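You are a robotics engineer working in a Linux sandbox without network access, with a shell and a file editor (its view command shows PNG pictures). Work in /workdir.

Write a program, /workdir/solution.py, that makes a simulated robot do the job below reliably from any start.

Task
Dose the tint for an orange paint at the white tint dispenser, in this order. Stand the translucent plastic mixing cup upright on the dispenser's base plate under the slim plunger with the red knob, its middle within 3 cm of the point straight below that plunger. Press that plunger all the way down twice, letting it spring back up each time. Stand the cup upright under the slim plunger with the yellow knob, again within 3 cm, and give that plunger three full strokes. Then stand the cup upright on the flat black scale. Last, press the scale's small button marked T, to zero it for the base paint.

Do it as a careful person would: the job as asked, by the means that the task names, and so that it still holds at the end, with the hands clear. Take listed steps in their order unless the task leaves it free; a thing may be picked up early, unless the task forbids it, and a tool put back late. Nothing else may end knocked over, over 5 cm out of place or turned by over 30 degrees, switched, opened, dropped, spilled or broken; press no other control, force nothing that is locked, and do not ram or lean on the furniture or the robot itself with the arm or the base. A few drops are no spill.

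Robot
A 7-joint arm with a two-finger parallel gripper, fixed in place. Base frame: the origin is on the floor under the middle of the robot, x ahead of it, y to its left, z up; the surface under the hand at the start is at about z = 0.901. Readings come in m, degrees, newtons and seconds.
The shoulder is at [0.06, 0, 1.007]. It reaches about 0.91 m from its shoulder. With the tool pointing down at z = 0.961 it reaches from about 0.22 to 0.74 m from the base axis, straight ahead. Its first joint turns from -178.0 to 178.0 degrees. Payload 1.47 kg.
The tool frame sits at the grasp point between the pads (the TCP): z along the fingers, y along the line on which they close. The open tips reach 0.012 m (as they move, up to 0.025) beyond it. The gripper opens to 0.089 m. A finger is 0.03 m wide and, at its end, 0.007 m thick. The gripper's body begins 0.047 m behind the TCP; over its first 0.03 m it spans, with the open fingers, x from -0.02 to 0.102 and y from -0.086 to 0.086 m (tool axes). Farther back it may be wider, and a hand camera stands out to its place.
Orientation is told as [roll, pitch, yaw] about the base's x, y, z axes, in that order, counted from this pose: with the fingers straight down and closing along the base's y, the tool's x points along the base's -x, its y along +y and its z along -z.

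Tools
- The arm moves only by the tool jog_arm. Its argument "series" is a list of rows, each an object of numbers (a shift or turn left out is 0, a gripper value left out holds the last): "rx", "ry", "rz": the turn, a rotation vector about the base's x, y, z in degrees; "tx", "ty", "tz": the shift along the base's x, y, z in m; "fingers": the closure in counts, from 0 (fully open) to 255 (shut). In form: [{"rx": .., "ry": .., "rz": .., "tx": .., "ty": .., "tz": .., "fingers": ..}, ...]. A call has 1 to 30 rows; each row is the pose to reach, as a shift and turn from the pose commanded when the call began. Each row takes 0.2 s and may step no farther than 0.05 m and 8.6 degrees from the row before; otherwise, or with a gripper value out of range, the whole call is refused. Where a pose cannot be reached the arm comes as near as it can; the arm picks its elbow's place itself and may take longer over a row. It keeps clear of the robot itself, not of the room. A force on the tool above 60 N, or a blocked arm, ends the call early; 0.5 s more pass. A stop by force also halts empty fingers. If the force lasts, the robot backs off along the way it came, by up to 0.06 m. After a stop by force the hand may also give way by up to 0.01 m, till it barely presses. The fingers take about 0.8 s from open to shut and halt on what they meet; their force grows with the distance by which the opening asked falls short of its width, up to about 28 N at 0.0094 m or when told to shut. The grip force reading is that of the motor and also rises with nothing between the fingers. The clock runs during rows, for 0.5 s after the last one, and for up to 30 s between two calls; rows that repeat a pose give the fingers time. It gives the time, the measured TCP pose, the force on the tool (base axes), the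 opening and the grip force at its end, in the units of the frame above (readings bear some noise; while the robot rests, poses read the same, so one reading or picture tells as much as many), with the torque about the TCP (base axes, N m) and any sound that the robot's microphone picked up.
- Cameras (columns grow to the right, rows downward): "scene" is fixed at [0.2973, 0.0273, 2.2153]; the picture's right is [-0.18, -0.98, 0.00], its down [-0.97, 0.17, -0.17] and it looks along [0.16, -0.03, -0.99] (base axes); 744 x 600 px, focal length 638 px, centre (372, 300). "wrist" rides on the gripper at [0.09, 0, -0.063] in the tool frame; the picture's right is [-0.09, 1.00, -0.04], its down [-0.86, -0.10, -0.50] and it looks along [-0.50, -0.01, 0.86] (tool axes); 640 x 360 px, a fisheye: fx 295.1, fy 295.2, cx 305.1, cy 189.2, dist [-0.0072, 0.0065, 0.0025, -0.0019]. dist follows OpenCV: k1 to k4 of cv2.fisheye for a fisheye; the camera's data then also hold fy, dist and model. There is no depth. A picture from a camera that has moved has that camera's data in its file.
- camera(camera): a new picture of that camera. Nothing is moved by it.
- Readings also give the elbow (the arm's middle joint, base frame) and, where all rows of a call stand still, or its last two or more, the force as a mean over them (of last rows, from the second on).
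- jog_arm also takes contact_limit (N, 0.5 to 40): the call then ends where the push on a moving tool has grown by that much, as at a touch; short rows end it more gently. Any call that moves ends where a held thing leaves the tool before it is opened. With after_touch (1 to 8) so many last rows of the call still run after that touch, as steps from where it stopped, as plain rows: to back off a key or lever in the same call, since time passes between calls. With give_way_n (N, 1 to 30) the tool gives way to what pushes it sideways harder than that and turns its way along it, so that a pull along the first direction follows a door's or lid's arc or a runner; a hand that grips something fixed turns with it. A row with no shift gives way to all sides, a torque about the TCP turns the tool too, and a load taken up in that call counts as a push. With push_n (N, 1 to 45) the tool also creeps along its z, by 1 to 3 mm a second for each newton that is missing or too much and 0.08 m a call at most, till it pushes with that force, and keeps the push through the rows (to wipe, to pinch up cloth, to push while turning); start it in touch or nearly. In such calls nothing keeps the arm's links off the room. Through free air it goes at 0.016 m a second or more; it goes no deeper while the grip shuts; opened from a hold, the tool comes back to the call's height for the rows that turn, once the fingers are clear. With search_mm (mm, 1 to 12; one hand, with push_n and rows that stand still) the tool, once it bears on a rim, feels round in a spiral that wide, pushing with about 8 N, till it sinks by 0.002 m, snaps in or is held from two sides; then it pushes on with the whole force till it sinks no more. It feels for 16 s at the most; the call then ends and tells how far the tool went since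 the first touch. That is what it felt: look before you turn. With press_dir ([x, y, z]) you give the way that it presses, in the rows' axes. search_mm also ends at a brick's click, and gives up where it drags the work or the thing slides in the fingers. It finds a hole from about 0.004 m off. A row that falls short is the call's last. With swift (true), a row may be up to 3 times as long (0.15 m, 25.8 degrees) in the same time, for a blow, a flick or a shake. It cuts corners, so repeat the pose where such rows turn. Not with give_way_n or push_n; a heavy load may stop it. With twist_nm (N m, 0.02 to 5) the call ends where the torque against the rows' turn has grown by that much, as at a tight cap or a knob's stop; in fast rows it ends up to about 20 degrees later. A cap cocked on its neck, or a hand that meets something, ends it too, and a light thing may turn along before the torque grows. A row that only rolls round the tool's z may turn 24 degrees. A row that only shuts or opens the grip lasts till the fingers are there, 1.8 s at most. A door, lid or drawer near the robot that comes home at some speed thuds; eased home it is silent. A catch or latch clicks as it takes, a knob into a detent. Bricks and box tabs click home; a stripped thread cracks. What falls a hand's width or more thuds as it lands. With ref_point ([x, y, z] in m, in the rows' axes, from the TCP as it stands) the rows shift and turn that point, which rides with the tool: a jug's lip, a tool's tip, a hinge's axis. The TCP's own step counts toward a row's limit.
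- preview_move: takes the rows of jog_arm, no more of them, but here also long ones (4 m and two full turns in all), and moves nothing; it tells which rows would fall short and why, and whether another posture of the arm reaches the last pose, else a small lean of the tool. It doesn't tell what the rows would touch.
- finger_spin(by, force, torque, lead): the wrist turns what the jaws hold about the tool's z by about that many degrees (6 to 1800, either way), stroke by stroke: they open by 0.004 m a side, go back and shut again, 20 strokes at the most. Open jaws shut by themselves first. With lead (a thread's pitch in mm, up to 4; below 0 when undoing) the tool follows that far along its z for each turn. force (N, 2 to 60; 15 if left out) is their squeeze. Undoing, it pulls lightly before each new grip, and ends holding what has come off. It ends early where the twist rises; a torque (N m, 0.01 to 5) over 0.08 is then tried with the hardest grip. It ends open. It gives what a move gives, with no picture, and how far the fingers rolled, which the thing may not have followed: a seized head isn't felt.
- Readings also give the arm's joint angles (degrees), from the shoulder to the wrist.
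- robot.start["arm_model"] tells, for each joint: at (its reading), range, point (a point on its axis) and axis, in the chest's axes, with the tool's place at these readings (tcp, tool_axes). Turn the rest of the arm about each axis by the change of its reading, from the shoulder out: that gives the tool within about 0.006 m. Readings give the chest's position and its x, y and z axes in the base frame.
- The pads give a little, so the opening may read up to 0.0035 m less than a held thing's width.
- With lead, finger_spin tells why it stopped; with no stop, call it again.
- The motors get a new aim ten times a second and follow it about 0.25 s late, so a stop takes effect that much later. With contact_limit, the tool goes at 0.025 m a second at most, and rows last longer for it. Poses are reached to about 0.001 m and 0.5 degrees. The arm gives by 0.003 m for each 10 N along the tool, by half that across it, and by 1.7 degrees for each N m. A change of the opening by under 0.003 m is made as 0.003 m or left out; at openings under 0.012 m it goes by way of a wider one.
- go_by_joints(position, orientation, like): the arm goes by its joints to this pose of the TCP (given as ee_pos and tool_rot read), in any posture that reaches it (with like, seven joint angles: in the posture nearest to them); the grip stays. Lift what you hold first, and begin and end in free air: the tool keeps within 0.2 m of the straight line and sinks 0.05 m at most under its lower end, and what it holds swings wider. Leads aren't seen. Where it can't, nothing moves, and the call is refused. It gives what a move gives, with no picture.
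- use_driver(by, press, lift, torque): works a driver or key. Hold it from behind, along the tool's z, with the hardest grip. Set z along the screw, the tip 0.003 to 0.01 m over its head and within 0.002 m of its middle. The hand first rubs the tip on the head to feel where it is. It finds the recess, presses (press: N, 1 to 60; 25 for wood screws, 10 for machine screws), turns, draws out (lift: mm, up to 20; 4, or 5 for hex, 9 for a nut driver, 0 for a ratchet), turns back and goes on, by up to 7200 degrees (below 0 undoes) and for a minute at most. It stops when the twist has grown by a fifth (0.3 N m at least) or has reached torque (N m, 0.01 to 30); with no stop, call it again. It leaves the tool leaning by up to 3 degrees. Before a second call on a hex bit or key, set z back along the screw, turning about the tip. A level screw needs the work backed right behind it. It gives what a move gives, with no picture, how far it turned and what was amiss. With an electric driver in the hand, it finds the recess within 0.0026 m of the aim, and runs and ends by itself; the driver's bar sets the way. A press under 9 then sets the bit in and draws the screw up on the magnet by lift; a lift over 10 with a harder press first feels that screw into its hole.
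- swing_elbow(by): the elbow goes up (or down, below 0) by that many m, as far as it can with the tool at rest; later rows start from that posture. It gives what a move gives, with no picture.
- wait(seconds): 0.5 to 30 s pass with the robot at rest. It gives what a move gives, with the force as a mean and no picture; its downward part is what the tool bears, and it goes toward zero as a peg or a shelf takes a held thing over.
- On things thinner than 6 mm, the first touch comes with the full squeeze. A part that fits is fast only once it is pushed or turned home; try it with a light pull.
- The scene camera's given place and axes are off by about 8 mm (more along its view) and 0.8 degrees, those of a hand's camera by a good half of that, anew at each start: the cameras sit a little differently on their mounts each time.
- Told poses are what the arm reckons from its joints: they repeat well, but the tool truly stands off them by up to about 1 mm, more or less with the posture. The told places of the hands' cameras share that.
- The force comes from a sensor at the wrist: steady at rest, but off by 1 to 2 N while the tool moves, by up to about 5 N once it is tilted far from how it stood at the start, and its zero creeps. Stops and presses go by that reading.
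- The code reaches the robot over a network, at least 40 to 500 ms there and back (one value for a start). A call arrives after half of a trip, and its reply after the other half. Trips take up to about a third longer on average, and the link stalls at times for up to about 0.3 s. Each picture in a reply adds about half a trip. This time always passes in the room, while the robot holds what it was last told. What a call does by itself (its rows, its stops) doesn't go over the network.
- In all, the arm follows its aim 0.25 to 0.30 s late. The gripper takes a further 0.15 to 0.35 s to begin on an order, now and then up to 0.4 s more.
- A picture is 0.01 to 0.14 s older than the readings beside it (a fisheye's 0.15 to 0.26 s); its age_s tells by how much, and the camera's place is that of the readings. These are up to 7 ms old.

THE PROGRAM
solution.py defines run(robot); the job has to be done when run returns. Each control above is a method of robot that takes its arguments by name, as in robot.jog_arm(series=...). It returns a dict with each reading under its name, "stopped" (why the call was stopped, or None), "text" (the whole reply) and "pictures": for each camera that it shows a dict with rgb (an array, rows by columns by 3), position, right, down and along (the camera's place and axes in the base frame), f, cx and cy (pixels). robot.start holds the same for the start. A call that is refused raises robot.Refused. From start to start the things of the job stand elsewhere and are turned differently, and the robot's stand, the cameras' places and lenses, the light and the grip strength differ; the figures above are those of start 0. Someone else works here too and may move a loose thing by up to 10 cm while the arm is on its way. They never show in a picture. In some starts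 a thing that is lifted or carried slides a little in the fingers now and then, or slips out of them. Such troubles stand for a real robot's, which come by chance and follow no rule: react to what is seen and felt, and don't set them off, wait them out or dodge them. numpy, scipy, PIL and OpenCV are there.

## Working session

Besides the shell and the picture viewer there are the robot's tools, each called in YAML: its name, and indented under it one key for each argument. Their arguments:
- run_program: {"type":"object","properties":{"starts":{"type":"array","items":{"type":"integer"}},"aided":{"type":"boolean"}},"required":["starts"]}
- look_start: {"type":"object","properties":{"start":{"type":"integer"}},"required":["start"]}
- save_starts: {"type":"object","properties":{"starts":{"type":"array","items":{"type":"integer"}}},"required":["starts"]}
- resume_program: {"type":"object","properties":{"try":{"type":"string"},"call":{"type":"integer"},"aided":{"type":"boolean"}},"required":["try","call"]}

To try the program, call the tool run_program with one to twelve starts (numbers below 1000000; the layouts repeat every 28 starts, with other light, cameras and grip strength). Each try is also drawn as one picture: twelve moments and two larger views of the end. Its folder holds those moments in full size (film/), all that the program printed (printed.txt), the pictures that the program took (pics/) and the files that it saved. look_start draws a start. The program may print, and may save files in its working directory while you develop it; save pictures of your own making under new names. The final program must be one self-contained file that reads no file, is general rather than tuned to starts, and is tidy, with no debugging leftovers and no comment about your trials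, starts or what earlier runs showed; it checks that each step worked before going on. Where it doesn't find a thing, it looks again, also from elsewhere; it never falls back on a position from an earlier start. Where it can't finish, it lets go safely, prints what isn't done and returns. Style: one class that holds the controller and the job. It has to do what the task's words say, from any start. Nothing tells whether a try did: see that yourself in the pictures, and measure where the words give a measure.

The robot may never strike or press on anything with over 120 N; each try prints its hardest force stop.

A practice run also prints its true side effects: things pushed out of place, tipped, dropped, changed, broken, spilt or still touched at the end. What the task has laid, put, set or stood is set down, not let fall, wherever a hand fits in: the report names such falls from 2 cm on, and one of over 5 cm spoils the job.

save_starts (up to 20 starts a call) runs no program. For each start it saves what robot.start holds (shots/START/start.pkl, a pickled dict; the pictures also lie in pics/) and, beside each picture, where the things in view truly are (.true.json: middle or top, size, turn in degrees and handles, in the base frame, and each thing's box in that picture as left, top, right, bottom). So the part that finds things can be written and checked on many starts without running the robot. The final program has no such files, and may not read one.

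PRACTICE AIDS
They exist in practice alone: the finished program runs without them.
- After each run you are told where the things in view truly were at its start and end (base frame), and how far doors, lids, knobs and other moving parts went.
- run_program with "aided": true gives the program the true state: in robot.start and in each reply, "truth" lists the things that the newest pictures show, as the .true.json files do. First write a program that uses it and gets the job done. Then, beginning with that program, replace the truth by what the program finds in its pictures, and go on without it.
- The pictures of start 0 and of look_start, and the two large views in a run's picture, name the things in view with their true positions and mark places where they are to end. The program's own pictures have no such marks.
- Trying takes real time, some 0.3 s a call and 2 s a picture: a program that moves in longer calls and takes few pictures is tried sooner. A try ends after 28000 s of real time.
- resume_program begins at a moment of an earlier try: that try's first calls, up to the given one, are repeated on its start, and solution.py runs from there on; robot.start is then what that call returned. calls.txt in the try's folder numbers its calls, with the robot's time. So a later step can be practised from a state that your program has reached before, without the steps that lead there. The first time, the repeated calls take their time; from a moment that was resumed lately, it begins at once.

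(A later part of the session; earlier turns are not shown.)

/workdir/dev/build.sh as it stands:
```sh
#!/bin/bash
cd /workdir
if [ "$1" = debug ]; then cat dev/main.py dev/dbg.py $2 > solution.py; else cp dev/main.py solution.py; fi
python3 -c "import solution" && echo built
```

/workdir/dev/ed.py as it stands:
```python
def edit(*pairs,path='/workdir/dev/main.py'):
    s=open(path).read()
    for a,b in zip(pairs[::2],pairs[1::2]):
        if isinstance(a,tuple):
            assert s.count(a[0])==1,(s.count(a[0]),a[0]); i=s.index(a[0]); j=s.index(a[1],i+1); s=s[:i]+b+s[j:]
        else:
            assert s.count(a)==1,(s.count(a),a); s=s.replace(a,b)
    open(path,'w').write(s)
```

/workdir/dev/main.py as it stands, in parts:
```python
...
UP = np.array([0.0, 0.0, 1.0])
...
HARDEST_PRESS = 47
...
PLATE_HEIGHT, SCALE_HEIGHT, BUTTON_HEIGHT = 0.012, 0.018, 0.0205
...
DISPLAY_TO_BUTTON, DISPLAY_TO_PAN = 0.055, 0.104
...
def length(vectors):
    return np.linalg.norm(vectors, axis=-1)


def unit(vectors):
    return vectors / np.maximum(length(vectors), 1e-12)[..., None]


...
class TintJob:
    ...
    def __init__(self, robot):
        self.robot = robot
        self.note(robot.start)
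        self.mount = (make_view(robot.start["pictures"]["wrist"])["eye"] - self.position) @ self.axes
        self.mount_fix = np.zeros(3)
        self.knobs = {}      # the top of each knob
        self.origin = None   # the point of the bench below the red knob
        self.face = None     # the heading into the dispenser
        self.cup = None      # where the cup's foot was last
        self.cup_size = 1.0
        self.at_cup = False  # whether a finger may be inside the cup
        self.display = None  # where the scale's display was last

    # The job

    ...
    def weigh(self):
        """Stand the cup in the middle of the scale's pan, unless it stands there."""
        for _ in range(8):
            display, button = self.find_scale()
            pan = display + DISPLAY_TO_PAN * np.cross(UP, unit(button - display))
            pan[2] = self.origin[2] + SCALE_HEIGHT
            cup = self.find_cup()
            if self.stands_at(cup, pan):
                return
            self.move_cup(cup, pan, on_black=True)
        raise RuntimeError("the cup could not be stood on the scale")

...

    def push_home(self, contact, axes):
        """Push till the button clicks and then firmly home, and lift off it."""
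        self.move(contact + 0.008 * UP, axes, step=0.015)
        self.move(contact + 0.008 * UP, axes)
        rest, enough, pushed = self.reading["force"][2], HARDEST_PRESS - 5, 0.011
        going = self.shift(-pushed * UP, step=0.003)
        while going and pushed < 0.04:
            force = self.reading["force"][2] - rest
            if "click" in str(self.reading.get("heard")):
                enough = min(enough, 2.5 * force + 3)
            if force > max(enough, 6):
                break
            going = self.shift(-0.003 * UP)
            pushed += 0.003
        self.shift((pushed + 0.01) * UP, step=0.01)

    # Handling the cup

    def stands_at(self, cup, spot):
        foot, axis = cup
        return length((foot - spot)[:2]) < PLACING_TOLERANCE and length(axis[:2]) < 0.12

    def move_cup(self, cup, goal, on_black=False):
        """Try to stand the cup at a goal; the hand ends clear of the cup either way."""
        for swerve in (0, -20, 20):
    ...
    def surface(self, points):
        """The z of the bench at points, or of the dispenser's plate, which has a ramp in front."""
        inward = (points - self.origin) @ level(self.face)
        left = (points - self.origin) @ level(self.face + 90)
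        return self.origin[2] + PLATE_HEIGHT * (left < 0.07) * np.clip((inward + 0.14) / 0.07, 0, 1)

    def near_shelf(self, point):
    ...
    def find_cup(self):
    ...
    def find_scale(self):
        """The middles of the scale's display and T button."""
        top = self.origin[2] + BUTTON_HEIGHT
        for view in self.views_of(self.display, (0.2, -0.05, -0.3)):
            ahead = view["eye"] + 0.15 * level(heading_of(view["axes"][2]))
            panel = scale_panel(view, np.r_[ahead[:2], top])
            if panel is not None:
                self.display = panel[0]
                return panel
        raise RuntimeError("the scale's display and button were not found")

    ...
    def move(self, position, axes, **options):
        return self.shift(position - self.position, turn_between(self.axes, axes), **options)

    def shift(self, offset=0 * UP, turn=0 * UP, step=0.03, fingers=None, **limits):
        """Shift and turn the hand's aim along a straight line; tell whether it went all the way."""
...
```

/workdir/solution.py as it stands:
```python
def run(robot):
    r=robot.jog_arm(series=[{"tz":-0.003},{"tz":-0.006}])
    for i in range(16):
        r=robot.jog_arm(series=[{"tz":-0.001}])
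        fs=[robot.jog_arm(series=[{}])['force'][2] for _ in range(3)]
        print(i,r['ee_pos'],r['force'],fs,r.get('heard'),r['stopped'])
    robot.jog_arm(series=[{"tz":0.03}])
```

resume_program:
  try: "027_start209"
  call: 229

```text
start 209: the program ran to its end; ended at 358 s after 66 calls; force stops 0; side effects: none; picture: runs/028_start209/film.png
truly, at the start (base frame, m): mixing cup middle [0.438, 0.144, 0.948], turned 149.0 degrees; tint dispenser stand top [0.612, 0.224, 0.904], turned -49.0 degrees; red tint plunger middle [0.485, 0.353, 1.262], slid to -0.0 (shut 0.0, open 0.016); yellow tint plunger middle [0.565, 0.263, 1.262], slid to -0.0 (shut 0.0, open 0.016); paint scale pan top [0.208, 0.406, 0.91], turned -35.0 degrees; paint scale tare button middle [0.193, 0.29, 0.911], slid to -0.0 (shut 0.0, open 0.002); paint tin lid middle [0.511, 0.021, 1.002], turned -5.0 degrees; paddle stick middle [0.349, 0.054, 0.895], turned -49.0 degrees; white base tin middle [0.511, 0.021, 0.946], turned -5.0 degrees; blue tint plunger middle [0.644, 0.173, 1.262], slid to -0.0 (shut 0.0, open 0.016); air vent cover middle [0.259, 0.221, 0.902], turned -142.0 degrees; eggshell paint tin middle [0.588, -0.108, 0.956], turned -27.0 degrees; black tint plunger middle [0.723, 0.083, 1.262], slid to -0.0 (shut 0.0, open 0.016)
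truly, at the end (base frame, m): mixing cup middle [0.207, 0.406, 0.965], turned -170.0 degrees; tint dispenser stand top [0.612, 0.224, 0.904], turned -49.0 degrees; red tint plunger middle [0.485, 0.353, 1.262], slid to -0.0 (shut 0.0, open 0.016); yellow tint plunger middle [0.565, 0.263, 1.262], slid to -0.0 (shut 0.0, open 0.016); paint scale pan top [0.208, 0.407, 0.91], turned -35.0 degrees; paint scale tare button middle [0.193, 0.291, 0.911], slid to -0.0 (shut 0.0, open 0.002); air vent cover middle [0.259, 0.221, 0.902], turned -142.0 degrees; paint scale middle [0.197, 0.392, 0.901], turned -35.0 degrees; paddle stick middle [0.349, 0.054, 0.895], turned -49.0 degrees; label printer print button middle [0.407, 0.563, 0.998], slid to -0.0 (shut 0.0, open 0.004); label printer power switch middle [0.354, 0.624, 0.995], turned to -12.0 degrees (shut -12.0, open 12.0); white base tin middle [0.511, 0.021, 0.946], turned -5.0 degrees; paint tin lid middle [0.511, 0.021, 1.002], turned -5.0 degrees; label printer lid middle [0.451, 0.656, 0.984], turned to -0.0 degrees (shut 0.0, open 100.0)
truly, parts that move: red tint plunger slides from 0 (shut) to 16 (open) mm: -0 at the start, -0 to 16 on the way, -0 at the end; yellow tint plunger slides from 0 (shut) to 16 (open) mm: -0 at the start, -0 to 16 on the way, -0 at the end; paint scale tare button slides from 0 (shut) to 2 (open) mm: -0 at the start, -0 to 2 on the way, -0 at the end; blue tint plunger slides from 0 (shut) to 16 (open) mm: -0 at the start, -0 to -0 on the way, -0 at the end; black tint plunger slides from 0 (shut) to 16 (open) mm: -0 at the start, -0 to -0 on the way, -0 at the end; spray booth fan switch turns from -12 (shut) to 12 (open) degrees: -12 at the start, -12 to -12 on the way, -12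 at the end; label printer print button slides from 0 (shut) to 4 (open) mm: -0 at the start, -0 to -0 on the way, -0 at the end; label printer power switch turns from -12 (shut) to 12 (open) degrees: -12 at the start, -12 to -12 on the way, -12 at the end
0 [0.2021, 0.2954, 0.9396] [0.4, -0.1, 0.4] [0.4, 0.3, 0.3] None None
1 [0.2021, 0.2956, 0.9395] [0.0, 0.2, 2.2] [2.3, 2.6, 2.6] None None
2 [0.2021, 0.2956, 0.9391] [0.6, 0.3, 3.1] [2.8, 3.0, 3.1] None None
3 [0.202, 0.2956, 0.9385] [0.7, -0.2, 4.5] [4.3, 4.4, 4.5] click None
4 [0.2021, 0.2956, 0.9379] [0.2, -0.7, 6.1] [6.1, 6.2, 6.2] None None
5 [0.2021, 0.2956, 0.9375] [0.1, -1.0, 7.1] [7.1, 6.9, 6.8] None None
6 [0.2021, 0.2956, 0.9374] [-0.1, -1.3, 7.4] [7.5, 7.5, 7.8] None None
7 [0.202, 0.2957, 0.9372] [-0.2, -2.3, 9.7] [9.6, 9.6, 9.9] None None
8 [0.202, 0.2957, 0.9372] [-0.2, -3.1, 11.8] [11.9, 11.7, 11.6] None None
9 [0.2019, 0.2956, 0.9372] [-1.0, -5.1, 14.9] [11.9, 14.6, 13.4] None None
10 [0.2018, 0.2963, 0.9367] [-2.4, -1.8, 14.4] [14.2, 14.2, 14.2] None None
11 [0.2019, 0.2963, 0.9367] [-2.6, -2.2, 16.5] [16.8, 16.7, 16.8] None None
12 [0.2019, 0.2963, 0.9367] [-2.6, -3.3, 18.5] [18.8, 18.9, 18.8] None None
13 [0.2019, 0.2963, 0.9367] [-2.9, -4.2, 20.7] [20.8, 20.9, 21.0] None None
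14 [0.2019, 0.2963, 0.9367] [-3.0, -5.0, 22.6] [22.9, 22.9, 22.8] None None
15 [0.2019, 0.2963, 0.9367] [-3.3, -6.3, 24.8] [25.0, 25.0, 25.1] None None
```

```bash
cd /workdir; python3 - <<'E'
import sys; sys.path.insert(0,'dev')
from ed import edit
edit(("    def push_home(","    # Handling the cup"),'''    def push_home(self, contact, axes):
        """Push till the button clicks, which it does half way down, then on home; lift off it."""
        self.move(contact + 0.008 * UP, axes, step=0.015)
        self.move(contact + 0.008 * UP, axes)
        rest, enough, pushed = self.reading["force"][2], HARDEST_PRESS - 5, 0.008
        going = self.shift(-pushed * UP, step=0.003)
        while going and pushed < 0.04:
            force = self.reading["force"][2] - rest
            if "click" in str(self.reading.get("heard")):
                enough = min(enough, max(1.8 * force, 4))
            if force > enough:
                break
            going = self.shift(-0.0015 * UP)
            pushed += 0.0015
        self.shift((pushed + 0.01) * UP, step=0.01)

''',
'''        self.display = None  # where the scale's display was last
''','''        self.display = None  # where the scale's display was last
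        self.pan = None      # where the middle of the scale's pan was last
''',
'''            display, button = self.find_scale()
            pan = display + DISPLAY_TO_PAN * np.cross(UP, unit(button - display))
            pan[2] = self.origin[2] + SCALE_HEIGHT
            cup = self.find_cup()
            if self.stands_at(cup, pan):
                return
            self.move_cup(cup, pan, on_black=True)
''','''            self.find_scale()
            cup = self.find_cup()
            if self.stands_at(cup, self.pan):
                return
            self.move_cup(cup, self.pan, on_black=True)
''',
'''                self.display = panel[0]
''','''                self.display, button = panel
                self.pan = self.display + DISPLAY_TO_PAN * np.cross(UP, unit(button - self.display))
                self.pan[2] = self.origin[2] + SCALE_HEIGHT
''',
'''        """The z of the bench at points, or of the dispenser's plate, which has a ramp in front."""
''','''        """The z at points of the bench, the scale or the dispenser's plate with its front ramp."""
''',
'''        return self.origin[2] + PLATE_HEIGHT * (left < 0.07) * np.clip((inward + 0.14) / 0.07, 0, 1)
''','''        height = PLATE_HEIGHT * (left < 0.07) * np.clip((inward + 0.14) / 0.07, 0, 1)
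        if self.pan is not None:
            height = np.where(length((points - self.pan)[..., :2]) < 0.085, SCALE_HEIGHT, height)
        return self.origin[2] + height
''')
E
dev/build.sh debug
```

```text
built
```

run_program:
  starts: [214,215,216,217,218,219,220,221,222,223]
  aided: true

```text
start 214: the program ran to its end; ended at 308 s after 250 calls; force stops 0; side effects: none; picture: runs/029_start214/film.png
truly, at the start (base frame, m): mixing cup middle [0.372, 0.257, 0.962], turned 142.0 degrees; tint dispenser stand top [0.641, 0.3, 0.919], turned -41.0 degrees; red tint plunger middle [0.498, 0.409, 1.276], slid to -0.0 (shut 0.0, open 0.016); yellow tint plunger middle [0.589, 0.331, 1.276], slid to -0.0 (shut 0.0, open 0.016); paint scale pan top [0.162, 0.443, 0.925], turned -36.0 degrees; paint scale tare button middle [0.145, 0.327, 0.926], slid to -0.0 (shut 0.0, open 0.002); paint tin lid middle [0.527, 0.136, 1.017], turned -19.0 degrees; paddle stick middle [0.358, 0.134, 0.909], turned -41.0 degrees; white base tin middle [0.527, 0.136, 0.96], turned -19.0 degrees; eggshell paint tin middle [0.616, -0.012, 0.971], turned -19.0 degrees; air vent cover middle [0.244, 0.285, 0.917], turned -131.0 degrees; blue tint plunger middle [0.68, 0.253, 1.276], slid to -0.0 (shut 0.0, open 0.016)
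truly, at the end (base frame, m): mixing cup middle [0.161, 0.445, 0.98], turned 178.0 degrees; tint dispenser stand top [0.641, 0.3, 0.919], turned -41.0 degrees; red tint plunger middle [0.498, 0.409, 1.276], slid to -0.0 (shut 0.0, open 0.016); yellow tint plunger middle [0.589, 0.331, 1.276], slid to -0.0 (shut 0.0, open 0.016); paint scale pan top [0.162, 0.443, 0.925], turned -36.0 degrees; paint scale tare button middle [0.145, 0.327, 0.926], slid to -0.0 (shut 0.0, open 0.002); paint scale middle [0.151, 0.429, 0.916], turned -36.0 degrees; air vent cover middle [0.244, 0.285, 0.917], turned -131.0 degrees; paddle stick middle [0.358, 0.134, 0.909], turned -41.0 degrees; spray booth fan switch middle [0.037, 0.578, 1.377], turned to -12.0 degrees (shut -12.0, open 12.0)
truly, parts that move: red tint plunger slides from 0 (shut) to 16 (open) mm: -0 at the start, -0 to 16 on the way, -0 at the end; yellow tint plunger slides from 0 (shut) to 16 (open) mm: -0 at the start, -0 to 16 on the way, -0 at the end; paint scale tare button slides from 0 (shut) to 2 (open) mm: -0 at the start, -0 to 2 on the way, -0 at the end; blue tint plunger slides from 0 (shut) to 16 (open) mm: -0 at the start, -0 to -0 on the way, -0 at the end; black tint plunger slides from 0 (shut) to 16 (open) mm: -0 at the start, -0 to -0 on the way, -0 at the end; spray booth fan switch turns from -12 (shut) to 12 (open) degrees: -12 at the start, -12 to -12 on the way, -12 at the end; label printer print button slides from 0 (shut) to 4 (open) mm: -0 at the start, -0 to -0 on the way, -0 at the end; label printer power switch turns from -12 (shut) to 12 (open) degrees: -12 at the start, -12 to -12 on the way, -12 at the end
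Done: find the dispenser.
Done: find the cup.
The cup stands 7 mm from the point below the red plunger.
The red plunger went down 16.3 mm.
The red plunger went down 16.2 mm.
Done: dose the red tint.
The cup stands 6 mm from the point below the yellow plunger.
The yellow plunger went down 16.6 mm.
The yellow plunger went down 16.5 mm.
The yellow plunger went down 16.4 mm.
Done: dose the yellow tint.
Done: stand the cup on the scale.
Done: zero the scale.

start 215: the program ran to its end; ended at 317 s after 231 calls; force stops 0; side effects: none; picture: runs/029_start215/film.png
truly, at the start (base frame, m): mixing cup middle [0.46, 0.016, 0.952], turned 156.0 degrees; tint dispenser stand top [0.655, -0.058, 0.909], turned -92.0 degrees; red tint plunger middle [0.65, 0.122, 1.266], slid to -0.0 (shut 0.0, open 0.016); yellow tint plunger middle [0.647, 0.002, 1.266], slid to -0.0 (shut 0.0, open 0.016); paint scale pan top [0.483, 0.357, 0.915], turned -92.0 degrees; paint scale tare button middle [0.378, 0.306, 0.916], slid to -0.0 (shut 0.0, open 0.002); blue tint plunger middle [0.643, -0.118, 1.266], slid to -0.0 (shut 0.0, open 0.016); paint tin lid middle [0.449, -0.126, 1.007], turned -116.0 degrees; air vent cover middle [0.4, 0.19, 0.907], turned 161.0 degrees; paddle stick middle [0.347, 0.009, 0.899], turned -92.0 degrees; white base tin middle [0.449, -0.126, 0.95], turned -116.0 degrees; black tint plunger middle [0.639, -0.238, 1.266], slid to -0.0 (shut 0.0, open 0.016); paint scale middle [0.465, 0.358, 0.906], turned -92.0 degrees; eggshell paint tin middle [0.392, -0.269, 0.961], turned -51.0 degrees
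truly, at the end (base frame, m): mixing cup middle [0.483, 0.362, 0.97], turned -172.0 degrees; tint dispenser stand top [0.655, -0.058, 0.909], turned -92.0 degrees; red tint plunger middle [0.65, 0.122, 1.266], slid to -0.0 (shut 0.0, open 0.016); yellow tint plunger middle [0.647, 0.002, 1.266], slid to -0.0 (shut 0.0, open 0.016); paint scale pan top [0.483, 0.357, 0.915], turned -92.0 degrees; paint scale tare button middle [0.378, 0.306, 0.916], slid to -0.0 (shut 0.0, open 0.002); paint scale middle [0.465, 0.358, 0.906], turned -92.0 degrees; air vent cover middle [0.4, 0.19, 0.907], turned 161.0 degrees; paddle stick middle [0.347, 0.009, 0.899], turned -92.0 degrees; label printer print button middle [0.737, 0.329, 1.002], slid to -0.0 (shut 0.0, open 0.004)
truly, parts that move: red tint plunger slides from 0 (shut) to 16 (open) mm: -0 at the start, -0 to 16 on the way, -0 at the end; yellow tint plunger slides from 0 (shut) to 16 (open) mm: -0 at the start, -0 to 16 on the way, -0 at the end; paint scale tare button slides from 0 (shut) to 2 (open) mm: -0 at the start, -0 to 2 on the way, -0 at the end; blue tint plunger slides from 0 (shut) to 16 (open) mm: -0 at the start, -0 to -0 on the way, -0 at the end; black tint plunger slides from 0 (shut) to 16 (open) mm: -0 at the start, -0 to -0 on the way, -0 at the end; label printer print button slides from 0 (shut) to 4 (open) mm: -0 at the start, -0 to -0 on the way, -0 at the end; label printer power switch turns from -12 (shut) to 12 (open) degrees: -12 at the start, -12 to -12 on the way, -12 at the end; label printer lid turns from 0 (shut) to 100 (open) degrees: -0 at the start, -0 to -0 on the way, -0 at the end
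Done: find the dispenser.
Done: find the cup.
The cup stands 5 mm from the point below the red plunger.
The red plunger went down 16.8 mm.
The red plunger went down 16.7 mm.
Done: dose the red tint.
The cup stands 7 mm from the point below the yellow plunger.
The yellow plunger went down 15.0 mm.
The yellow plunger went down 14.7 mm.
The yellow plunger went down 14.7 mm.
Done: dose the yellow tint.
Done: stand the cup on the scale.
Done: zero the scale.

start 216: the program ran to its end; ended at 289 s after 237 calls; force stops 0; side effects: none; picture: runs/029_start216/film.png
truly, at the start (base frame, m): mixing cup middle [0.292, 0.318, 0.956], turned -124.0 degrees; tint dispenser stand top [0.52, 0.408, 0.913], turned -39.0 degrees; red tint plunger middle [0.374, 0.513, 1.27], slid to -0.0 (shut 0.0, open 0.016); yellow tint plunger middle [0.467, 0.438, 1.27], slid to -0.0 (shut 0.0, open 0.016); paint scale pan top [0.052, 0.532, 0.919], turned -42.0 degrees; paint scale tare button middle [0.023, 0.418, 0.92], slid to -0.0 (shut 0.0, open 0.002); paint tin lid middle [0.433, 0.219, 1.011], turned -13.0 degrees; eggshell paint tin middle [0.515, 0.1, 0.965], turned -23.0 degrees; white base tin middle [0.433, 0.219, 0.955], turned -13.0 degrees; paddle stick middle [0.272, 0.208, 0.904], turned -40.0 degrees; blue tint plunger middle [0.561, 0.363, 1.27], slid to -0.0 (shut 0.0, open 0.016); black tint plunger middle [0.654, 0.288, 1.27], slid to -0.0 (shut 0.0, open 0.016)
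truly, at the end (base frame, m): mixing cup middle [0.052, 0.53, 0.974], turned -85.0 degrees; tint dispenser stand top [0.52, 0.408, 0.913], turned -39.0 degrees; red tint plunger middle [0.374, 0.513, 1.27], slid to -0.0 (shut 0.0, open 0.016); yellow tint plunger middle [0.467, 0.438, 1.27], slid to -0.0 (shut 0.0, open 0.016); paint scale pan top [0.052, 0.532, 0.919], turned -42.0 degrees; paint scale tare button middle [0.023, 0.418, 0.92], slid to -0.0 (shut 0.0, open 0.002); paint scale middle [0.04, 0.518, 0.91], turned -42.0 degrees; air vent cover middle [0.139, 0.376, 0.911], turned -123.0 degrees; paddle stick middle [0.272, 0.208, 0.904], turned -40.0 degrees; label printer print button middle [0.26, 0.707, 1.007], slid to -0.0 (shut 0.0, open 0.004); label printer power switch middle [0.198, 0.758, 1.004], turned to -12.0 degrees (shut -12.0, open 12.0)
truly, parts that move: red tint plunger slides from 0 (shut) to 16 (open) mm: -0 at the start, -0 to 16 on the way, -0 at the end; yellow tint plunger slides from 0 (shut) to 16 (open) mm: -0 at the start, -0 to 16 on the way, -0 at the end; paint scale tare button slides from 0 (shut) to 2 (open) mm: -0 at the start, -0 to 2 on the way, -0 at the end; blue tint plunger slides from 0 (shut) to 16 (open) mm: -0 at the start, -0 to -0 on the way, -0 at the end; black tint plunger slides from 0 (shut) to 16 (open) mm: -0 at the start, -0 to -0 on the way, -0 at the end; label printer print button slides from 0 (shut) to 4 (open) mm: -0 at the start, -0 to -0 on the way, -0 at the end; label printer power switch turns from -12 (shut) to 12 (open) degrees: -12 at the start, -12 to -12 on the way, -12 at the end; label printer lid turns from 0 (shut) to 100 (open) degrees: -0 at the start, -0 to -0 on the way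, -0 at the end
Done: find the dispenser.
Done: find the cup.
The cup is no longer where it was seen.
The cup stands 10 mm from the point below the red plunger.
The red plunger went down 16.3 mm.
The red plunger went down 16.2 mm.
Done: dose the red tint.
The cup stands 6 mm from the point below the yellow plunger.
The yellow plunger went down 15.3 mm.
The yellow plunger went down 15.3 mm.
The yellow plunger went down 15.5 mm.
Done: dose the yellow tint.
Done: stand the cup on the scale.
Done: zero the scale.

start 217: the program ran to its end; ended at 336 s after 253 calls; force stops 0; side effects: none; picture: runs/029_start217/film.png
truly, at the start (base frame, m): mixing cup middle [0.373, -0.261, 0.946], turned -33.0 degrees; tint dispenser stand top [0.461, -0.467, 0.903], turned -136.0 degrees; red tint plunger middle [0.583, -0.334, 1.261], slid to -0.0 (shut 0.0, open 0.016); yellow tint plunger middle [0.497, -0.418, 1.261], slid to -0.0 (shut 0.0, open 0.016); paint scale pan top [0.625, -0.024, 0.909], turned -133.0 degrees; paint scale tare button middle [0.512, 0.007, 0.91], slid to -0.0 (shut 0.0, open 0.002); air vent cover middle [0.463, -0.102, 0.901], turned 127.0 degrees; paddle stick middle [0.284, -0.214, 0.894], turned -140.0 degrees; paint tin lid middle [0.267, -0.361, 1.001], turned -149.0 degrees; paint scale middle [0.612, -0.012, 0.9], turned -133.0 degrees
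truly, at the end (base frame, m): mixing cup middle [0.63, -0.024, 0.964], turned -15.0 degrees; tint dispenser stand top [0.461, -0.467, 0.903], turned -136.0 degrees; red tint plunger middle [0.583, -0.334, 1.261], slid to -0.0 (shut 0.0, open 0.016); yellow tint plunger middle [0.497, -0.418, 1.261], slid to -0.0 (shut 0.0, open 0.016); paint scale pan top [0.625, -0.024, 0.909], turned -133.0 degrees; paint scale tare button middle [0.512, 0.007, 0.91], slid to -0.0 (shut 0.0, open 0.002); paint scale middle [0.612, -0.012, 0.9], turned -133.0 degrees; air vent cover middle [0.463, -0.102, 0.901], turned 127.0 degrees; spray booth fan switch middle [0.79, 0.111, 1.362], turned to -12.0 degrees (shut -12.0, open 12.0); paddle stick middle [0.284, -0.214, 0.894], turned -140.0 degrees
truly, parts that move: red tint plunger slides from 0 (shut) to 16 (open) mm: -0 at the start, -0 to 16 on the way, -0 at the end; yellow tint plunger slides from 0 (shut) to 16 (open) mm: -0 at the start, -0 to 16 on the way, -0 at the end; paint scale tare button slides from 0 (shut) to 2 (open) mm: -0 at the start, -0 to 2 on the way, -0 at the end; blue tint plunger slides from 0 (shut) to 16 (open) mm: -0 at the start, -0 to -0 on the way, -0 at the end; black tint plunger slides from 0 (shut) to 16 (open) mm: -0 at the start, -0 to -0 on the way, -0 at the end; spray booth fan switch turns from -12 (shut) to 12 (open) degrees: -12 at the start, -12 to -12 on the way, -12 at the end; label printer print button slides from 0 (shut) to 4 (open) mm: -0 at the start, -0 to -0 on the way, -0 at the end; label printer power switch turns from -12 (shut) to 12 (open) degrees: -12 at the start, -12 to -12 on the way, -12 at the end
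Done: find the dispenser.
Done: find the cup.
The cup stands 7 mm from the point below the red plunger.
The red plunger went down 17.8 mm.
The red plunger went down 18.0 mm.
Done: dose the red tint.
The cup stands 7 mm from the point below the yellow plunger.
The yellow plunger went down 15.8 mm.
The yellow plunger went down 15.9 mm.
The yellow plunger went down 15.8 mm.
Done: dose the yellow tint.
Done: stand the cup on the scale.
Done: zero the scale.

start 218: the program ran to its end; ended at 302 s after 229 calls; force stops 0; side effects: none; picture: runs/029_start218/film.png
truly, at the start (base frame, m): mixing cup middle [0.35, -0.238, 0.947], turned -56.0 degrees; tint dispenser stand top [0.414, -0.456, 0.904], turned -135.0 degrees; red tint plunger middle [0.533, -0.321, 1.261], slid to -0.0 (shut 0.0, open 0.016); yellow tint plunger middle [0.449, -0.407, 1.261], slid to -0.0 (shut 0.0, open 0.016); paint scale pan top [0.565, -0.038, 0.91], turned -146.0 degrees; paint scale tare button middle [0.461, 0.017, 0.911], slid to -0.0 (shut 0.0, open 0.002); air vent cover middle [0.391, -0.097, 0.902], turned 126.0 degrees; paint scale middle [0.555, -0.023, 0.901], turned -146.0 degrees; paddle stick middle [0.229, -0.202, 0.894], turned -135.0 degrees; spray booth fan switch middle [0.733, 0.128, 1.362], turned to -12.0 degrees (shut -12.0, open 12.0)
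truly, at the end (base frame, m): mixing cup middle [0.564, -0.038, 0.965], turned -39.0 degrees; tint dispenser stand top [0.414, -0.456, 0.904], turned -135.0 degrees; red tint plunger middle [0.533, -0.321, 1.261], slid to -0.0 (shut 0.0, open 0.016); yellow tint plunger middle [0.449, -0.407, 1.261], slid to -0.0 (shut 0.0, open 0.016); paint scale pan top [0.565, -0.038, 0.91], turned -146.0 degrees; paint scale tare button middle [0.462, 0.018, 0.911], slid to -0.0 (shut 0.0, open 0.002); paint scale middle [0.555, -0.023, 0.901], turned -146.0 degrees; air vent cover middle [0.391, -0.097, 0.902], turned 126.0 degrees; paddle stick middle [0.229, -0.202, 0.894], turned -135.0 degrees; spray booth fan switch middle [0.733, 0.128, 1.362], turned to -12.0 degrees (shut -12.0, open 12.0); label printer print button middle [0.738, -0.228, 0.997], slid to -0.0 (shut 0.0, open 0.004)
truly, parts that move: red tint plunger slides from 0 (shut) to 16 (open) mm: -0 at the start, -0 to 16 on the way, -0 at the end; yellow tint plunger slides from 0 (shut) to 16 (open) mm: -0 at the start, -0 to 16 on the way, -0 at the end; paint scale tare button slides from 0 (shut) to 2 (open) mm: -0 at the start, -0 to 2 on the way, -0 at the end; spray booth fan switch turns from -12 (shut) to 12 (open) degrees: -12 at the start, -12 to -12 on the way, -12 at the end; blue tint plunger slides from 0 (shut) to 16 (open) mm: -0 at the start, -0 to -0 on the way, -0 at the end; black tint plunger slides from 0 (shut) to 16 (open) mm: -0 at the start, -0 to -0 on the way, -0 at the end; label printer print button slides from 0 (shut) to 4 (open) mm: -0 at the start, -0 to -0 on the way, -0 at the end; label printer power switch turns from -12 (shut) to 12 (open) degrees: -12 at the start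, -12 to -12 on the way, -12 at the end
Done: find the dispenser.
Done: find the cup.
The cup stands 8 mm from the point below the red plunger.
The red plunger went down 17.6 mm.
The red plunger went down 18.0 mm.
Done: dose the red tint.
The cup stands 5 mm from the point below the yellow plunger.
The yellow plunger went down 15.2 mm.
The yellow plunger went down 14.9 mm.
The yellow plunger went down 15.1 mm.
Done: dose the yellow tint.
Done: stand the cup on the scale.
Done: zero the scale.

start 219: the program ran to its end; ended at 302 s after 228 calls; force stops 0; side effects: none; picture: runs/029_start219/film.png
truly, at the start (base frame, m): mixing cup middle [0.477, 0.003, 0.955], turned -155.0 degrees; tint dispenser stand top [0.673, 0.003, 0.912], turned -85.0 degrees; red tint plunger middle [0.648, 0.182, 1.269], slid to -0.0 (shut 0.0, open 0.016); yellow tint plunger middle [0.658, 0.062, 1.269], slid to -0.0 (shut 0.0, open 0.016); paint scale pan top [0.454, 0.321, 0.918], turned -83.0 degrees; paint scale tare button middle [0.357, 0.255, 0.919], slid to -0.0 (shut 0.0, open 0.002); blue tint plunger middle [0.668, -0.057, 1.269], slid to -0.0 (shut 0.0, open 0.016); air vent cover middle [0.39, 0.139, 0.91], turned -175.0 degrees; paint tin lid middle [0.476, -0.176, 1.01], turned -143.0 degrees; paddle stick middle [0.366, -0.049, 0.902], turned -85.0 degrees; black tint plunger middle [0.679, -0.177, 1.269], slid to -0.0 (shut 0.0, open 0.016); paint scale middle [0.436, 0.319, 0.909], turned -83.0 degrees; white base tin middle [0.476, -0.176, 0.953], turned -143.0 degrees
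truly, at the end (base frame, m): mixing cup middle [0.454, 0.321, 0.973], turned -131.0 degrees; tint dispenser stand top [0.673, 0.003, 0.912], turned -85.0 degrees; red tint plunger middle [0.648, 0.182, 1.269], slid to -0.0 (shut 0.0, open 0.016); yellow tint plunger middle [0.658, 0.062, 1.269], slid to -0.0 (shut 0.0, open 0.016); paint scale pan top [0.454, 0.321, 0.918], turned -83.0 degrees; paint scale tare button middle [0.357, 0.255, 0.919], slid to -0.0 (shut 0.0, open 0.002); paint scale middle [0.436, 0.319, 0.909], turned -83.0 degrees; air vent cover middle [0.39, 0.139, 0.91], turned -175.0 degrees; paddle stick middle [0.366, -0.049, 0.902], turned -85.0 degrees
truly, parts that move: red tint plunger slides from 0 (shut) to 16 (open) mm: -0 at the start, -0 to 16 on the way, -0 at the end; yellow tint plunger slides from 0 (shut) to 16 (open) mm: -0 at the start, -0 to 16 on the way, -0 at the end; paint scale tare button slides from 0 (shut) to 2 (open) mm: -0 at the start, -0 to 2 on the way, -0 at the end; blue tint plunger slides from 0 (shut) to 16 (open) mm: -0 at the start, -0 to -0 on the way, -0 at the end; black tint plunger slides from 0 (shut) to 16 (open) mm: -0 at the start, -0 to -0 on the way, -0 at the end; label printer print button slides from 0 (shut) to 4 (open) mm: -0 at the start, -0 to -0 on the way, -0 at the end; label printer power switch turns from -12 (shut) to 12 (open) degrees: -12 at the start, -12 to -12 on the way, -12 at the end; label printer lid turns from 0 (shut) to 100 (open) degrees: -0 at the start, -0 to -0 on the way, -0 at the end
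Done: find the dispenser.
Done: find the cup.
The cup stands 6 mm from the point below the red plunger.
The red plunger went down 16.7 mm.
The red plunger went down 16.7 mm.
Done: dose the red tint.
The cup stands 4 mm from the point below the yellow plunger.
The yellow plunger went down 14.9 mm.
The yellow plunger went down 14.9 mm.
The yellow plunger went down 14.9 mm.
Done: dose the yellow tint.
Done: stand the cup on the scale.
Done: zero the scale.

start 220: the program ran to its end; ended at 338 s after 243 calls; force stops 0; side effects: none; picture: runs/029_start220/film.png
truly, at the start (base frame, m): mixing cup middle [0.357, -0.239, 0.952], turned 119.0 degrees; tint dispenser stand top [0.434, -0.425, 0.909], turned -133.0 degrees; red tint plunger middle [0.55, -0.287, 1.266], slid to -0.0 (shut 0.0, open 0.016); yellow tint plunger middle [0.468, -0.375, 1.266], slid to -0.0 (shut 0.0, open 0.016); paint scale pan top [0.562, -0.003, 0.915], turned -132.0 degrees; paint scale tare button middle [0.447, 0.025, 0.916], slid to -0.0 (shut 0.0, open 0.002); air vent cover middle [0.397, -0.07, 0.907], turned 137.0 degrees; paint scale middle [0.548, 0.009, 0.906], turned -132.0 degrees; paddle stick middle [0.249, -0.203, 0.899], turned -137.0 degrees; paint tin lid middle [0.226, -0.357, 1.007], turned -109.0 degrees
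truly, at the end (base frame, m): mixing cup middle [0.562, -0.005, 0.97], turned 141.0 degrees; tint dispenser stand top [0.434, -0.425, 0.909], turned -133.0 degrees; red tint plunger middle [0.55, -0.287, 1.266], slid to -0.0 (shut 0.0, open 0.016); yellow tint plunger middle [0.468, -0.375, 1.266], slid to -0.0 (shut 0.0, open 0.016); paint scale pan top [0.562, -0.003, 0.915], turned -132.0 degrees; paint scale tare button middle [0.447, 0.025, 0.916], slid to -0.0 (shut 0.0, open 0.002); paint scale middle [0.548, 0.009, 0.906], turned -132.0 degrees; air vent cover middle [0.397, -0.07, 0.907], turned 137.0 degrees; paddle stick middle [0.249, -0.203, 0.899], turned -137.0 degrees; spray booth fan switch middle [0.74, 0.166, 1.368], turned to -12.0 degrees (shut -12.0, open 12.0)
truly, parts that move: red tint plunger slides from 0 (shut) to 16 (open) mm: -0 at the start, -0 to 16 on the way, -0 at the end; yellow tint plunger slides from 0 (shut) to 16 (open) mm: -0 at the start, -0 to 16 on the way, -0 at the end; paint scale tare button slides from 0 (shut) to 2 (open) mm: -0 at the start, -0 to 2 on the way, -0 at the end; blue tint plunger slides from 0 (shut) to 16 (open) mm: -0 at the start, -0 to -0 on the way, -0 at the end; black tint plunger slides from 0 (shut) to 16 (open) mm: -0 at the start, -0 to -0 on the way, -0 at the end; spray booth fan switch turns from -12 (shut) to 12 (open) degrees: -12 at the start, -12 to -12 on the way, -12 at the end; label printer print button slides from 0 (shut) to 4 (open) mm: -0 at the start, -0 to -0 on the way, -0 at the end; label printer power switch turns from -12 (shut) to 12 (open) degrees: -12 at the start, -12 to -12 on the way, -12 at the end
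Done: find the dispenser.
Done: find the cup.
The cup did not get to its place in the fingers.
The cup stands 5 mm from the point below the red plunger.
The red plunger went down 16.8 mm.
The red plunger went down 16.9 mm.
Done: dose the red tint.
The cup stands 3 mm from the point below the yellow plunger.
The yellow plunger went down 16.3 mm.
The yellow plunger went down 16.4 mm.
The yellow plunger went down 16.3 mm.
Done: dose the yellow tint.
Done: stand the cup on the scale.
Done: zero the scale.

start 221: the program ran to its end; ended at 263 s after 246 calls; force stops 0; side effects: none; picture: runs/029_start221/film.png
truly, at the start (base frame, m): mixing cup middle [0.404, -0.236, 0.949], turned 122.0 degrees; tint dispenser stand top [0.456, -0.463, 0.906], turned -136.0 degrees; red tint plunger middle [0.579, -0.332, 1.263], slid to -0.0 (shut 0.0, open 0.016); yellow tint plunger middle [0.492, -0.414, 1.263], slid to -0.0 (shut 0.0, open 0.016); paint scale pan top [0.625, -0.014, 0.912], turned -134.0 degrees; paint scale tare button middle [0.512, 0.019, 0.913], slid to -0.0 (shut 0.0, open 0.002); air vent cover middle [0.465, -0.083, 0.904], turned 137.0 degrees; paddle stick middle [0.296, -0.187, 0.896], turned -136.0 degrees; paint tin lid middle [0.279, -0.36, 1.004], turned -154.0 degrees; paint scale middle [0.612, -0.001, 0.903], turned -134.0 degrees
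truly, at the end (base frame, m): mixing cup middle [0.624, -0.018, 0.967], turned 152.0 degrees; tint dispenser stand top [0.456, -0.463, 0.906], turned -136.0 degrees; red tint plunger middle [0.579, -0.332, 1.263], slid to -0.0 (shut 0.0, open 0.016); yellow tint plunger middle [0.492, -0.414, 1.263], slid to -0.0 (shut 0.0, open 0.016); paint scale pan top [0.625, -0.014, 0.912], turned -134.0 degrees; paint scale tare button middle [0.512, 0.019, 0.913], slid to -0.0 (shut 0.0, open 0.002); paint scale middle [0.612, -0.001, 0.903], turned -134.0 degrees; air vent cover middle [0.465, -0.083, 0.904], turned 137.0 degrees; paddle stick middle [0.296, -0.187, 0.896], turned -136.0 degrees; spray booth fan switch middle [0.794, 0.11, 1.365], turned to -12.0 degrees (shut -12.0, open 12.0)
truly, parts that move: red tint plunger slides from 0 (shut) to 16 (open) mm: -0 at the start, -0 to 16 on the way, -0 at the end; yellow tint plunger slides from 0 (shut) to 16 (open) mm: -0 at the start, -0 to 16 on the way, -0 at the end; paint scale tare button slides from 0 (shut) to 2 (open) mm: -0 at the start, -0 to 2 on the way, -0 at the end; blue tint plunger slides from 0 (shut) to 16 (open) mm: -0 at the start, -0 to -0 on the way, -0 at the end; black tint plunger slides from 0 (shut) to 16 (open) mm: -0 at the start, -0 to -0 on the way, -0 at the end; spray booth fan switch turns from -12 (shut) to 12 (open) degrees: -12 at the start, -12 to -12 on the way, -12 at the end; label printer print button slides from 0 (shut) to 4 (open) mm: -0 at the start, -0 to -0 on the way, -0 at the end; label printer power switch turns from -12 (shut) to 12 (open) degrees: -12 at the start, -12 to -12 on the way, -12 at the end
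Done: find the dispenser.
Done: find the cup.
The cup stands 6 mm from the point below the red plunger.
The red plunger went down 17.3 mm.
The red plunger went down 17.3 mm.
Done: dose the red tint.
The cup stands 3 mm from the point below the yellow plunger.
The yellow plunger went down 16.9 mm.
The yellow plunger went down 16.9 mm.
The yellow plunger went down 16.8 mm.
Done: dose the yellow tint.
Done: stand the cup on the scale.
Done: zero the scale.

start 222: the program ran to its end; ended at 267 s after 229 calls; force stops 0; side effects: none; picture: runs/029_start222/film.png
truly, at the start (base frame, m): mixing cup middle [0.371, -0.263, 0.954], turned 125.0 degrees; tint dispenser stand top [0.435, -0.49, 0.911], turned -131.0 degrees; red tint plunger middle [0.544, -0.347, 1.268], slid to -0.0 (shut 0.0, open 0.016); yellow tint plunger middle [0.466, -0.438, 1.268], slid to -0.0 (shut 0.0, open 0.016); paint scale pan top [0.569, -0.015, 0.917], turned -127.0 degrees; paint scale tare button middle [0.453, 0.005, 0.918], slid to -0.0 (shut 0.0, open 0.002); air vent cover middle [0.419, -0.106, 0.909], turned 140.0 degrees; paint scale middle [0.554, -0.004, 0.908], turned -127.0 degrees; paddle stick middle [0.258, -0.22, 0.901], turned -131.0 degrees; spray booth fan switch middle [0.713, 0.115, 1.37], turned to -12.0 degrees (shut -12.0, open 12.0); paint tin lid middle [0.245, -0.391, 1.009], turned -141.0 degrees
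truly, at the end (base frame, m): mixing cup middle [0.568, -0.017, 0.972], turned 150.0 degrees; tint dispenser stand top [0.435, -0.49, 0.911], turned -131.0 degrees; red tint plunger middle [0.544, -0.347, 1.268], slid to -0.0 (shut 0.0, open 0.016); yellow tint plunger middle [0.466, -0.438, 1.268], slid to -0.0 (shut 0.0, open 0.016); paint scale pan top [0.569, -0.015, 0.917], turned -127.0 degrees; paint scale tare button middle [0.453, 0.005, 0.918], slid to -0.0 (shut 0.0, open 0.002); paint scale middle [0.554, -0.004, 0.908], turned -127.0 degrees; air vent cover middle [0.419, -0.106, 0.909], turned 140.0 degrees; paddle stick middle [0.258, -0.22, 0.901], turned -131.0 degrees; spray booth fan switch middle [0.713, 0.115, 1.37], turned to -12.0 degrees (shut -12.0, open 12.0)
truly, parts that move: red tint plunger slides from 0 (shut) to 16 (open) mm: -0 at the start, -0 to 16 on the way, -0 at the end; yellow tint plunger slides from 0 (shut) to 16 (open) mm: -0 at the start, -0 to 16 on the way, -0 at the end; paint scale tare button slides from 0 (shut) to 2 (open) mm: -0 at the start, -0 to 2 on the way, -0 at the end; spray booth fan switch turns from -12 (shut) to 12 (open) degrees: -12 at the start, -12 to -12 on the way, -12 at the end; blue tint plunger slides from 0 (shut) to 16 (open) mm: -0 at the start, -0 to -0 on the way, -0 at the end; black tint plunger slides from 0 (shut) to 16 (open) mm: -0 at the start, -0 to -0 on the way, -0 at the end; label printer print button slides from 0 (shut) to 4 (open) mm: -0 at the start, -0 to -0 on the way, -0 at the end; label printer power switch turns from -12 (shut) to 12 (open) degrees: -12 at the start, -12 to -12 on the way, -12 at the end
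Done: find the dispenser.
Done: find the cup.
The cup stands 2 mm from the point below the red plunger.
The red plunger went down 16.3 mm.
The red plunger went down 16.3 mm.
Done: dose the red tint.
The cup stands 4 mm from the point below the yellow plunger.
The yellow plunger went down 15.3 mm.
The yellow plunger went down 15.1 mm.
The yellow plunger went down 15.2 mm.
Done: dose the yellow tint.
Done: stand the cup on the scale.
Done: zero the scale.

start 223: the program ran to its end; ended at 282 s after 236 calls; force stops 0; side effects: none; picture: runs/029_start223/film.png
truly, at the start (base frame, m): mixing cup middle [0.446, 0.06, 0.95], turned 87.0 degrees; tint dispenser stand top [0.64, -0.035, 0.907], turned -89.0 degrees; red tint plunger middle [0.627, 0.144, 1.264], slid to -0.0 (shut 0.0, open 0.016); yellow tint plunger middle [0.629, 0.024, 1.264], slid to -0.0 (shut 0.0, open 0.016); paint scale pan top [0.427, 0.399, 0.913], turned -87.0 degrees; paint scale tare button middle [0.326, 0.339, 0.914], slid to -0.0 (shut 0.0, open 0.002); blue tint plunger middle [0.631, -0.096, 1.264], slid to -0.0 (shut 0.0, open 0.016); paint tin lid middle [0.443, -0.084, 1.005], turned -140.0 degrees; white base tin middle [0.443, -0.084, 0.948], turned -140.0 degrees; paddle stick middle [0.329, 0.044, 0.897], turned -89.0 degrees; air vent cover middle [0.366, 0.229, 0.905], turned -179.0 degrees; black tint plunger middle [0.633, -0.216, 1.264], slid to -0.0 (shut 0.0, open 0.016); eggshell paint tin middle [0.392, -0.229, 0.959], turned -53.0 degrees; paint scale middle [0.409, 0.398, 0.904], turned -87.0 degrees; label printer print button middle [0.704, 0.356, 1.001], slid to -0.0 (shut 0.0, open 0.004)
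truly, at the end (base frame, m): mixing cup middle [0.429, 0.4, 0.968], turned 124.0 degrees; tint dispenser stand top [0.64, -0.035, 0.907], turned -89.0 degrees; red tint plunger middle [0.627, 0.144, 1.264], slid to -0.0 (shut 0.0, open 0.016); yellow tint plunger middle [0.629, 0.024, 1.264], slid to -0.0 (shut 0.0, open 0.016); paint scale pan top [0.427, 0.399, 0.913], turned -87.0 degrees; paint scale tare button middle [0.326, 0.339, 0.914], slid to -0.0 (shut 0.0, open 0.002); paint scale middle [0.409, 0.398, 0.904], turned -87.0 degrees; air vent cover middle [0.366, 0.229, 0.905], turned -179.0 degrees; paddle stick middle [0.329, 0.044, 0.897], turned -89.0 degrees; spray booth fan switch middle [0.447, 0.602, 1.365], turned to -12.0 degrees (shut -12.0, open 12.0)
truly, parts that move: red tint plunger slides from 0 (shut) to 16 (open) mm: -0 at the start, -0 to 16 on the way, -0 at the end; yellow tint plunger slides from 0 (shut) to 16 (open) mm: -0 at the start, -0 to 16 on the way, -0 at the end; paint scale tare button slides from 0 (shut) to 2 (open) mm: -0 at the start, -0 to 2 on the way, -0 at the end; blue tint plunger slides from 0 (shut) to 16 (open) mm: -0 at the start, -0 to -0 on the way, -0 at the end; black tint plunger slides from 0 (shut) to 16 (open) mm: -0 at the start, -0 to -0 on the way, -0 at the end; label printer print button slides from 0 (shut) to 4 (open) mm: -0 at the start, -0 to -0 on the way, -0 at the end; spray booth fan switch turns from -12 (shut) to 12 (open) degrees: -12 at the start, -12 to -12 on the way, -12 at the end; label printer power switch turns from -12 (shut) to 12 (open) degrees: -12 at the start, -12 to -12 on the way, -12 at the end
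Done: find the dispenser.
Done: find the cup.
The cup stands 7 mm from the point below the red plunger.
The red plunger went down 16.8 mm.
The red plunger went down 16.7 mm.
Done: dose the red tint.
The cup stands 2 mm from the point below the yellow plunger.
The yellow plunger went down 14.8 mm.
The yellow plunger went down 14.8 mm.
The yellow plunger went down 14.7 mm.
Done: dose the yellow tint.
Done: stand the cup on the scale.
Done: zero the scale.
```

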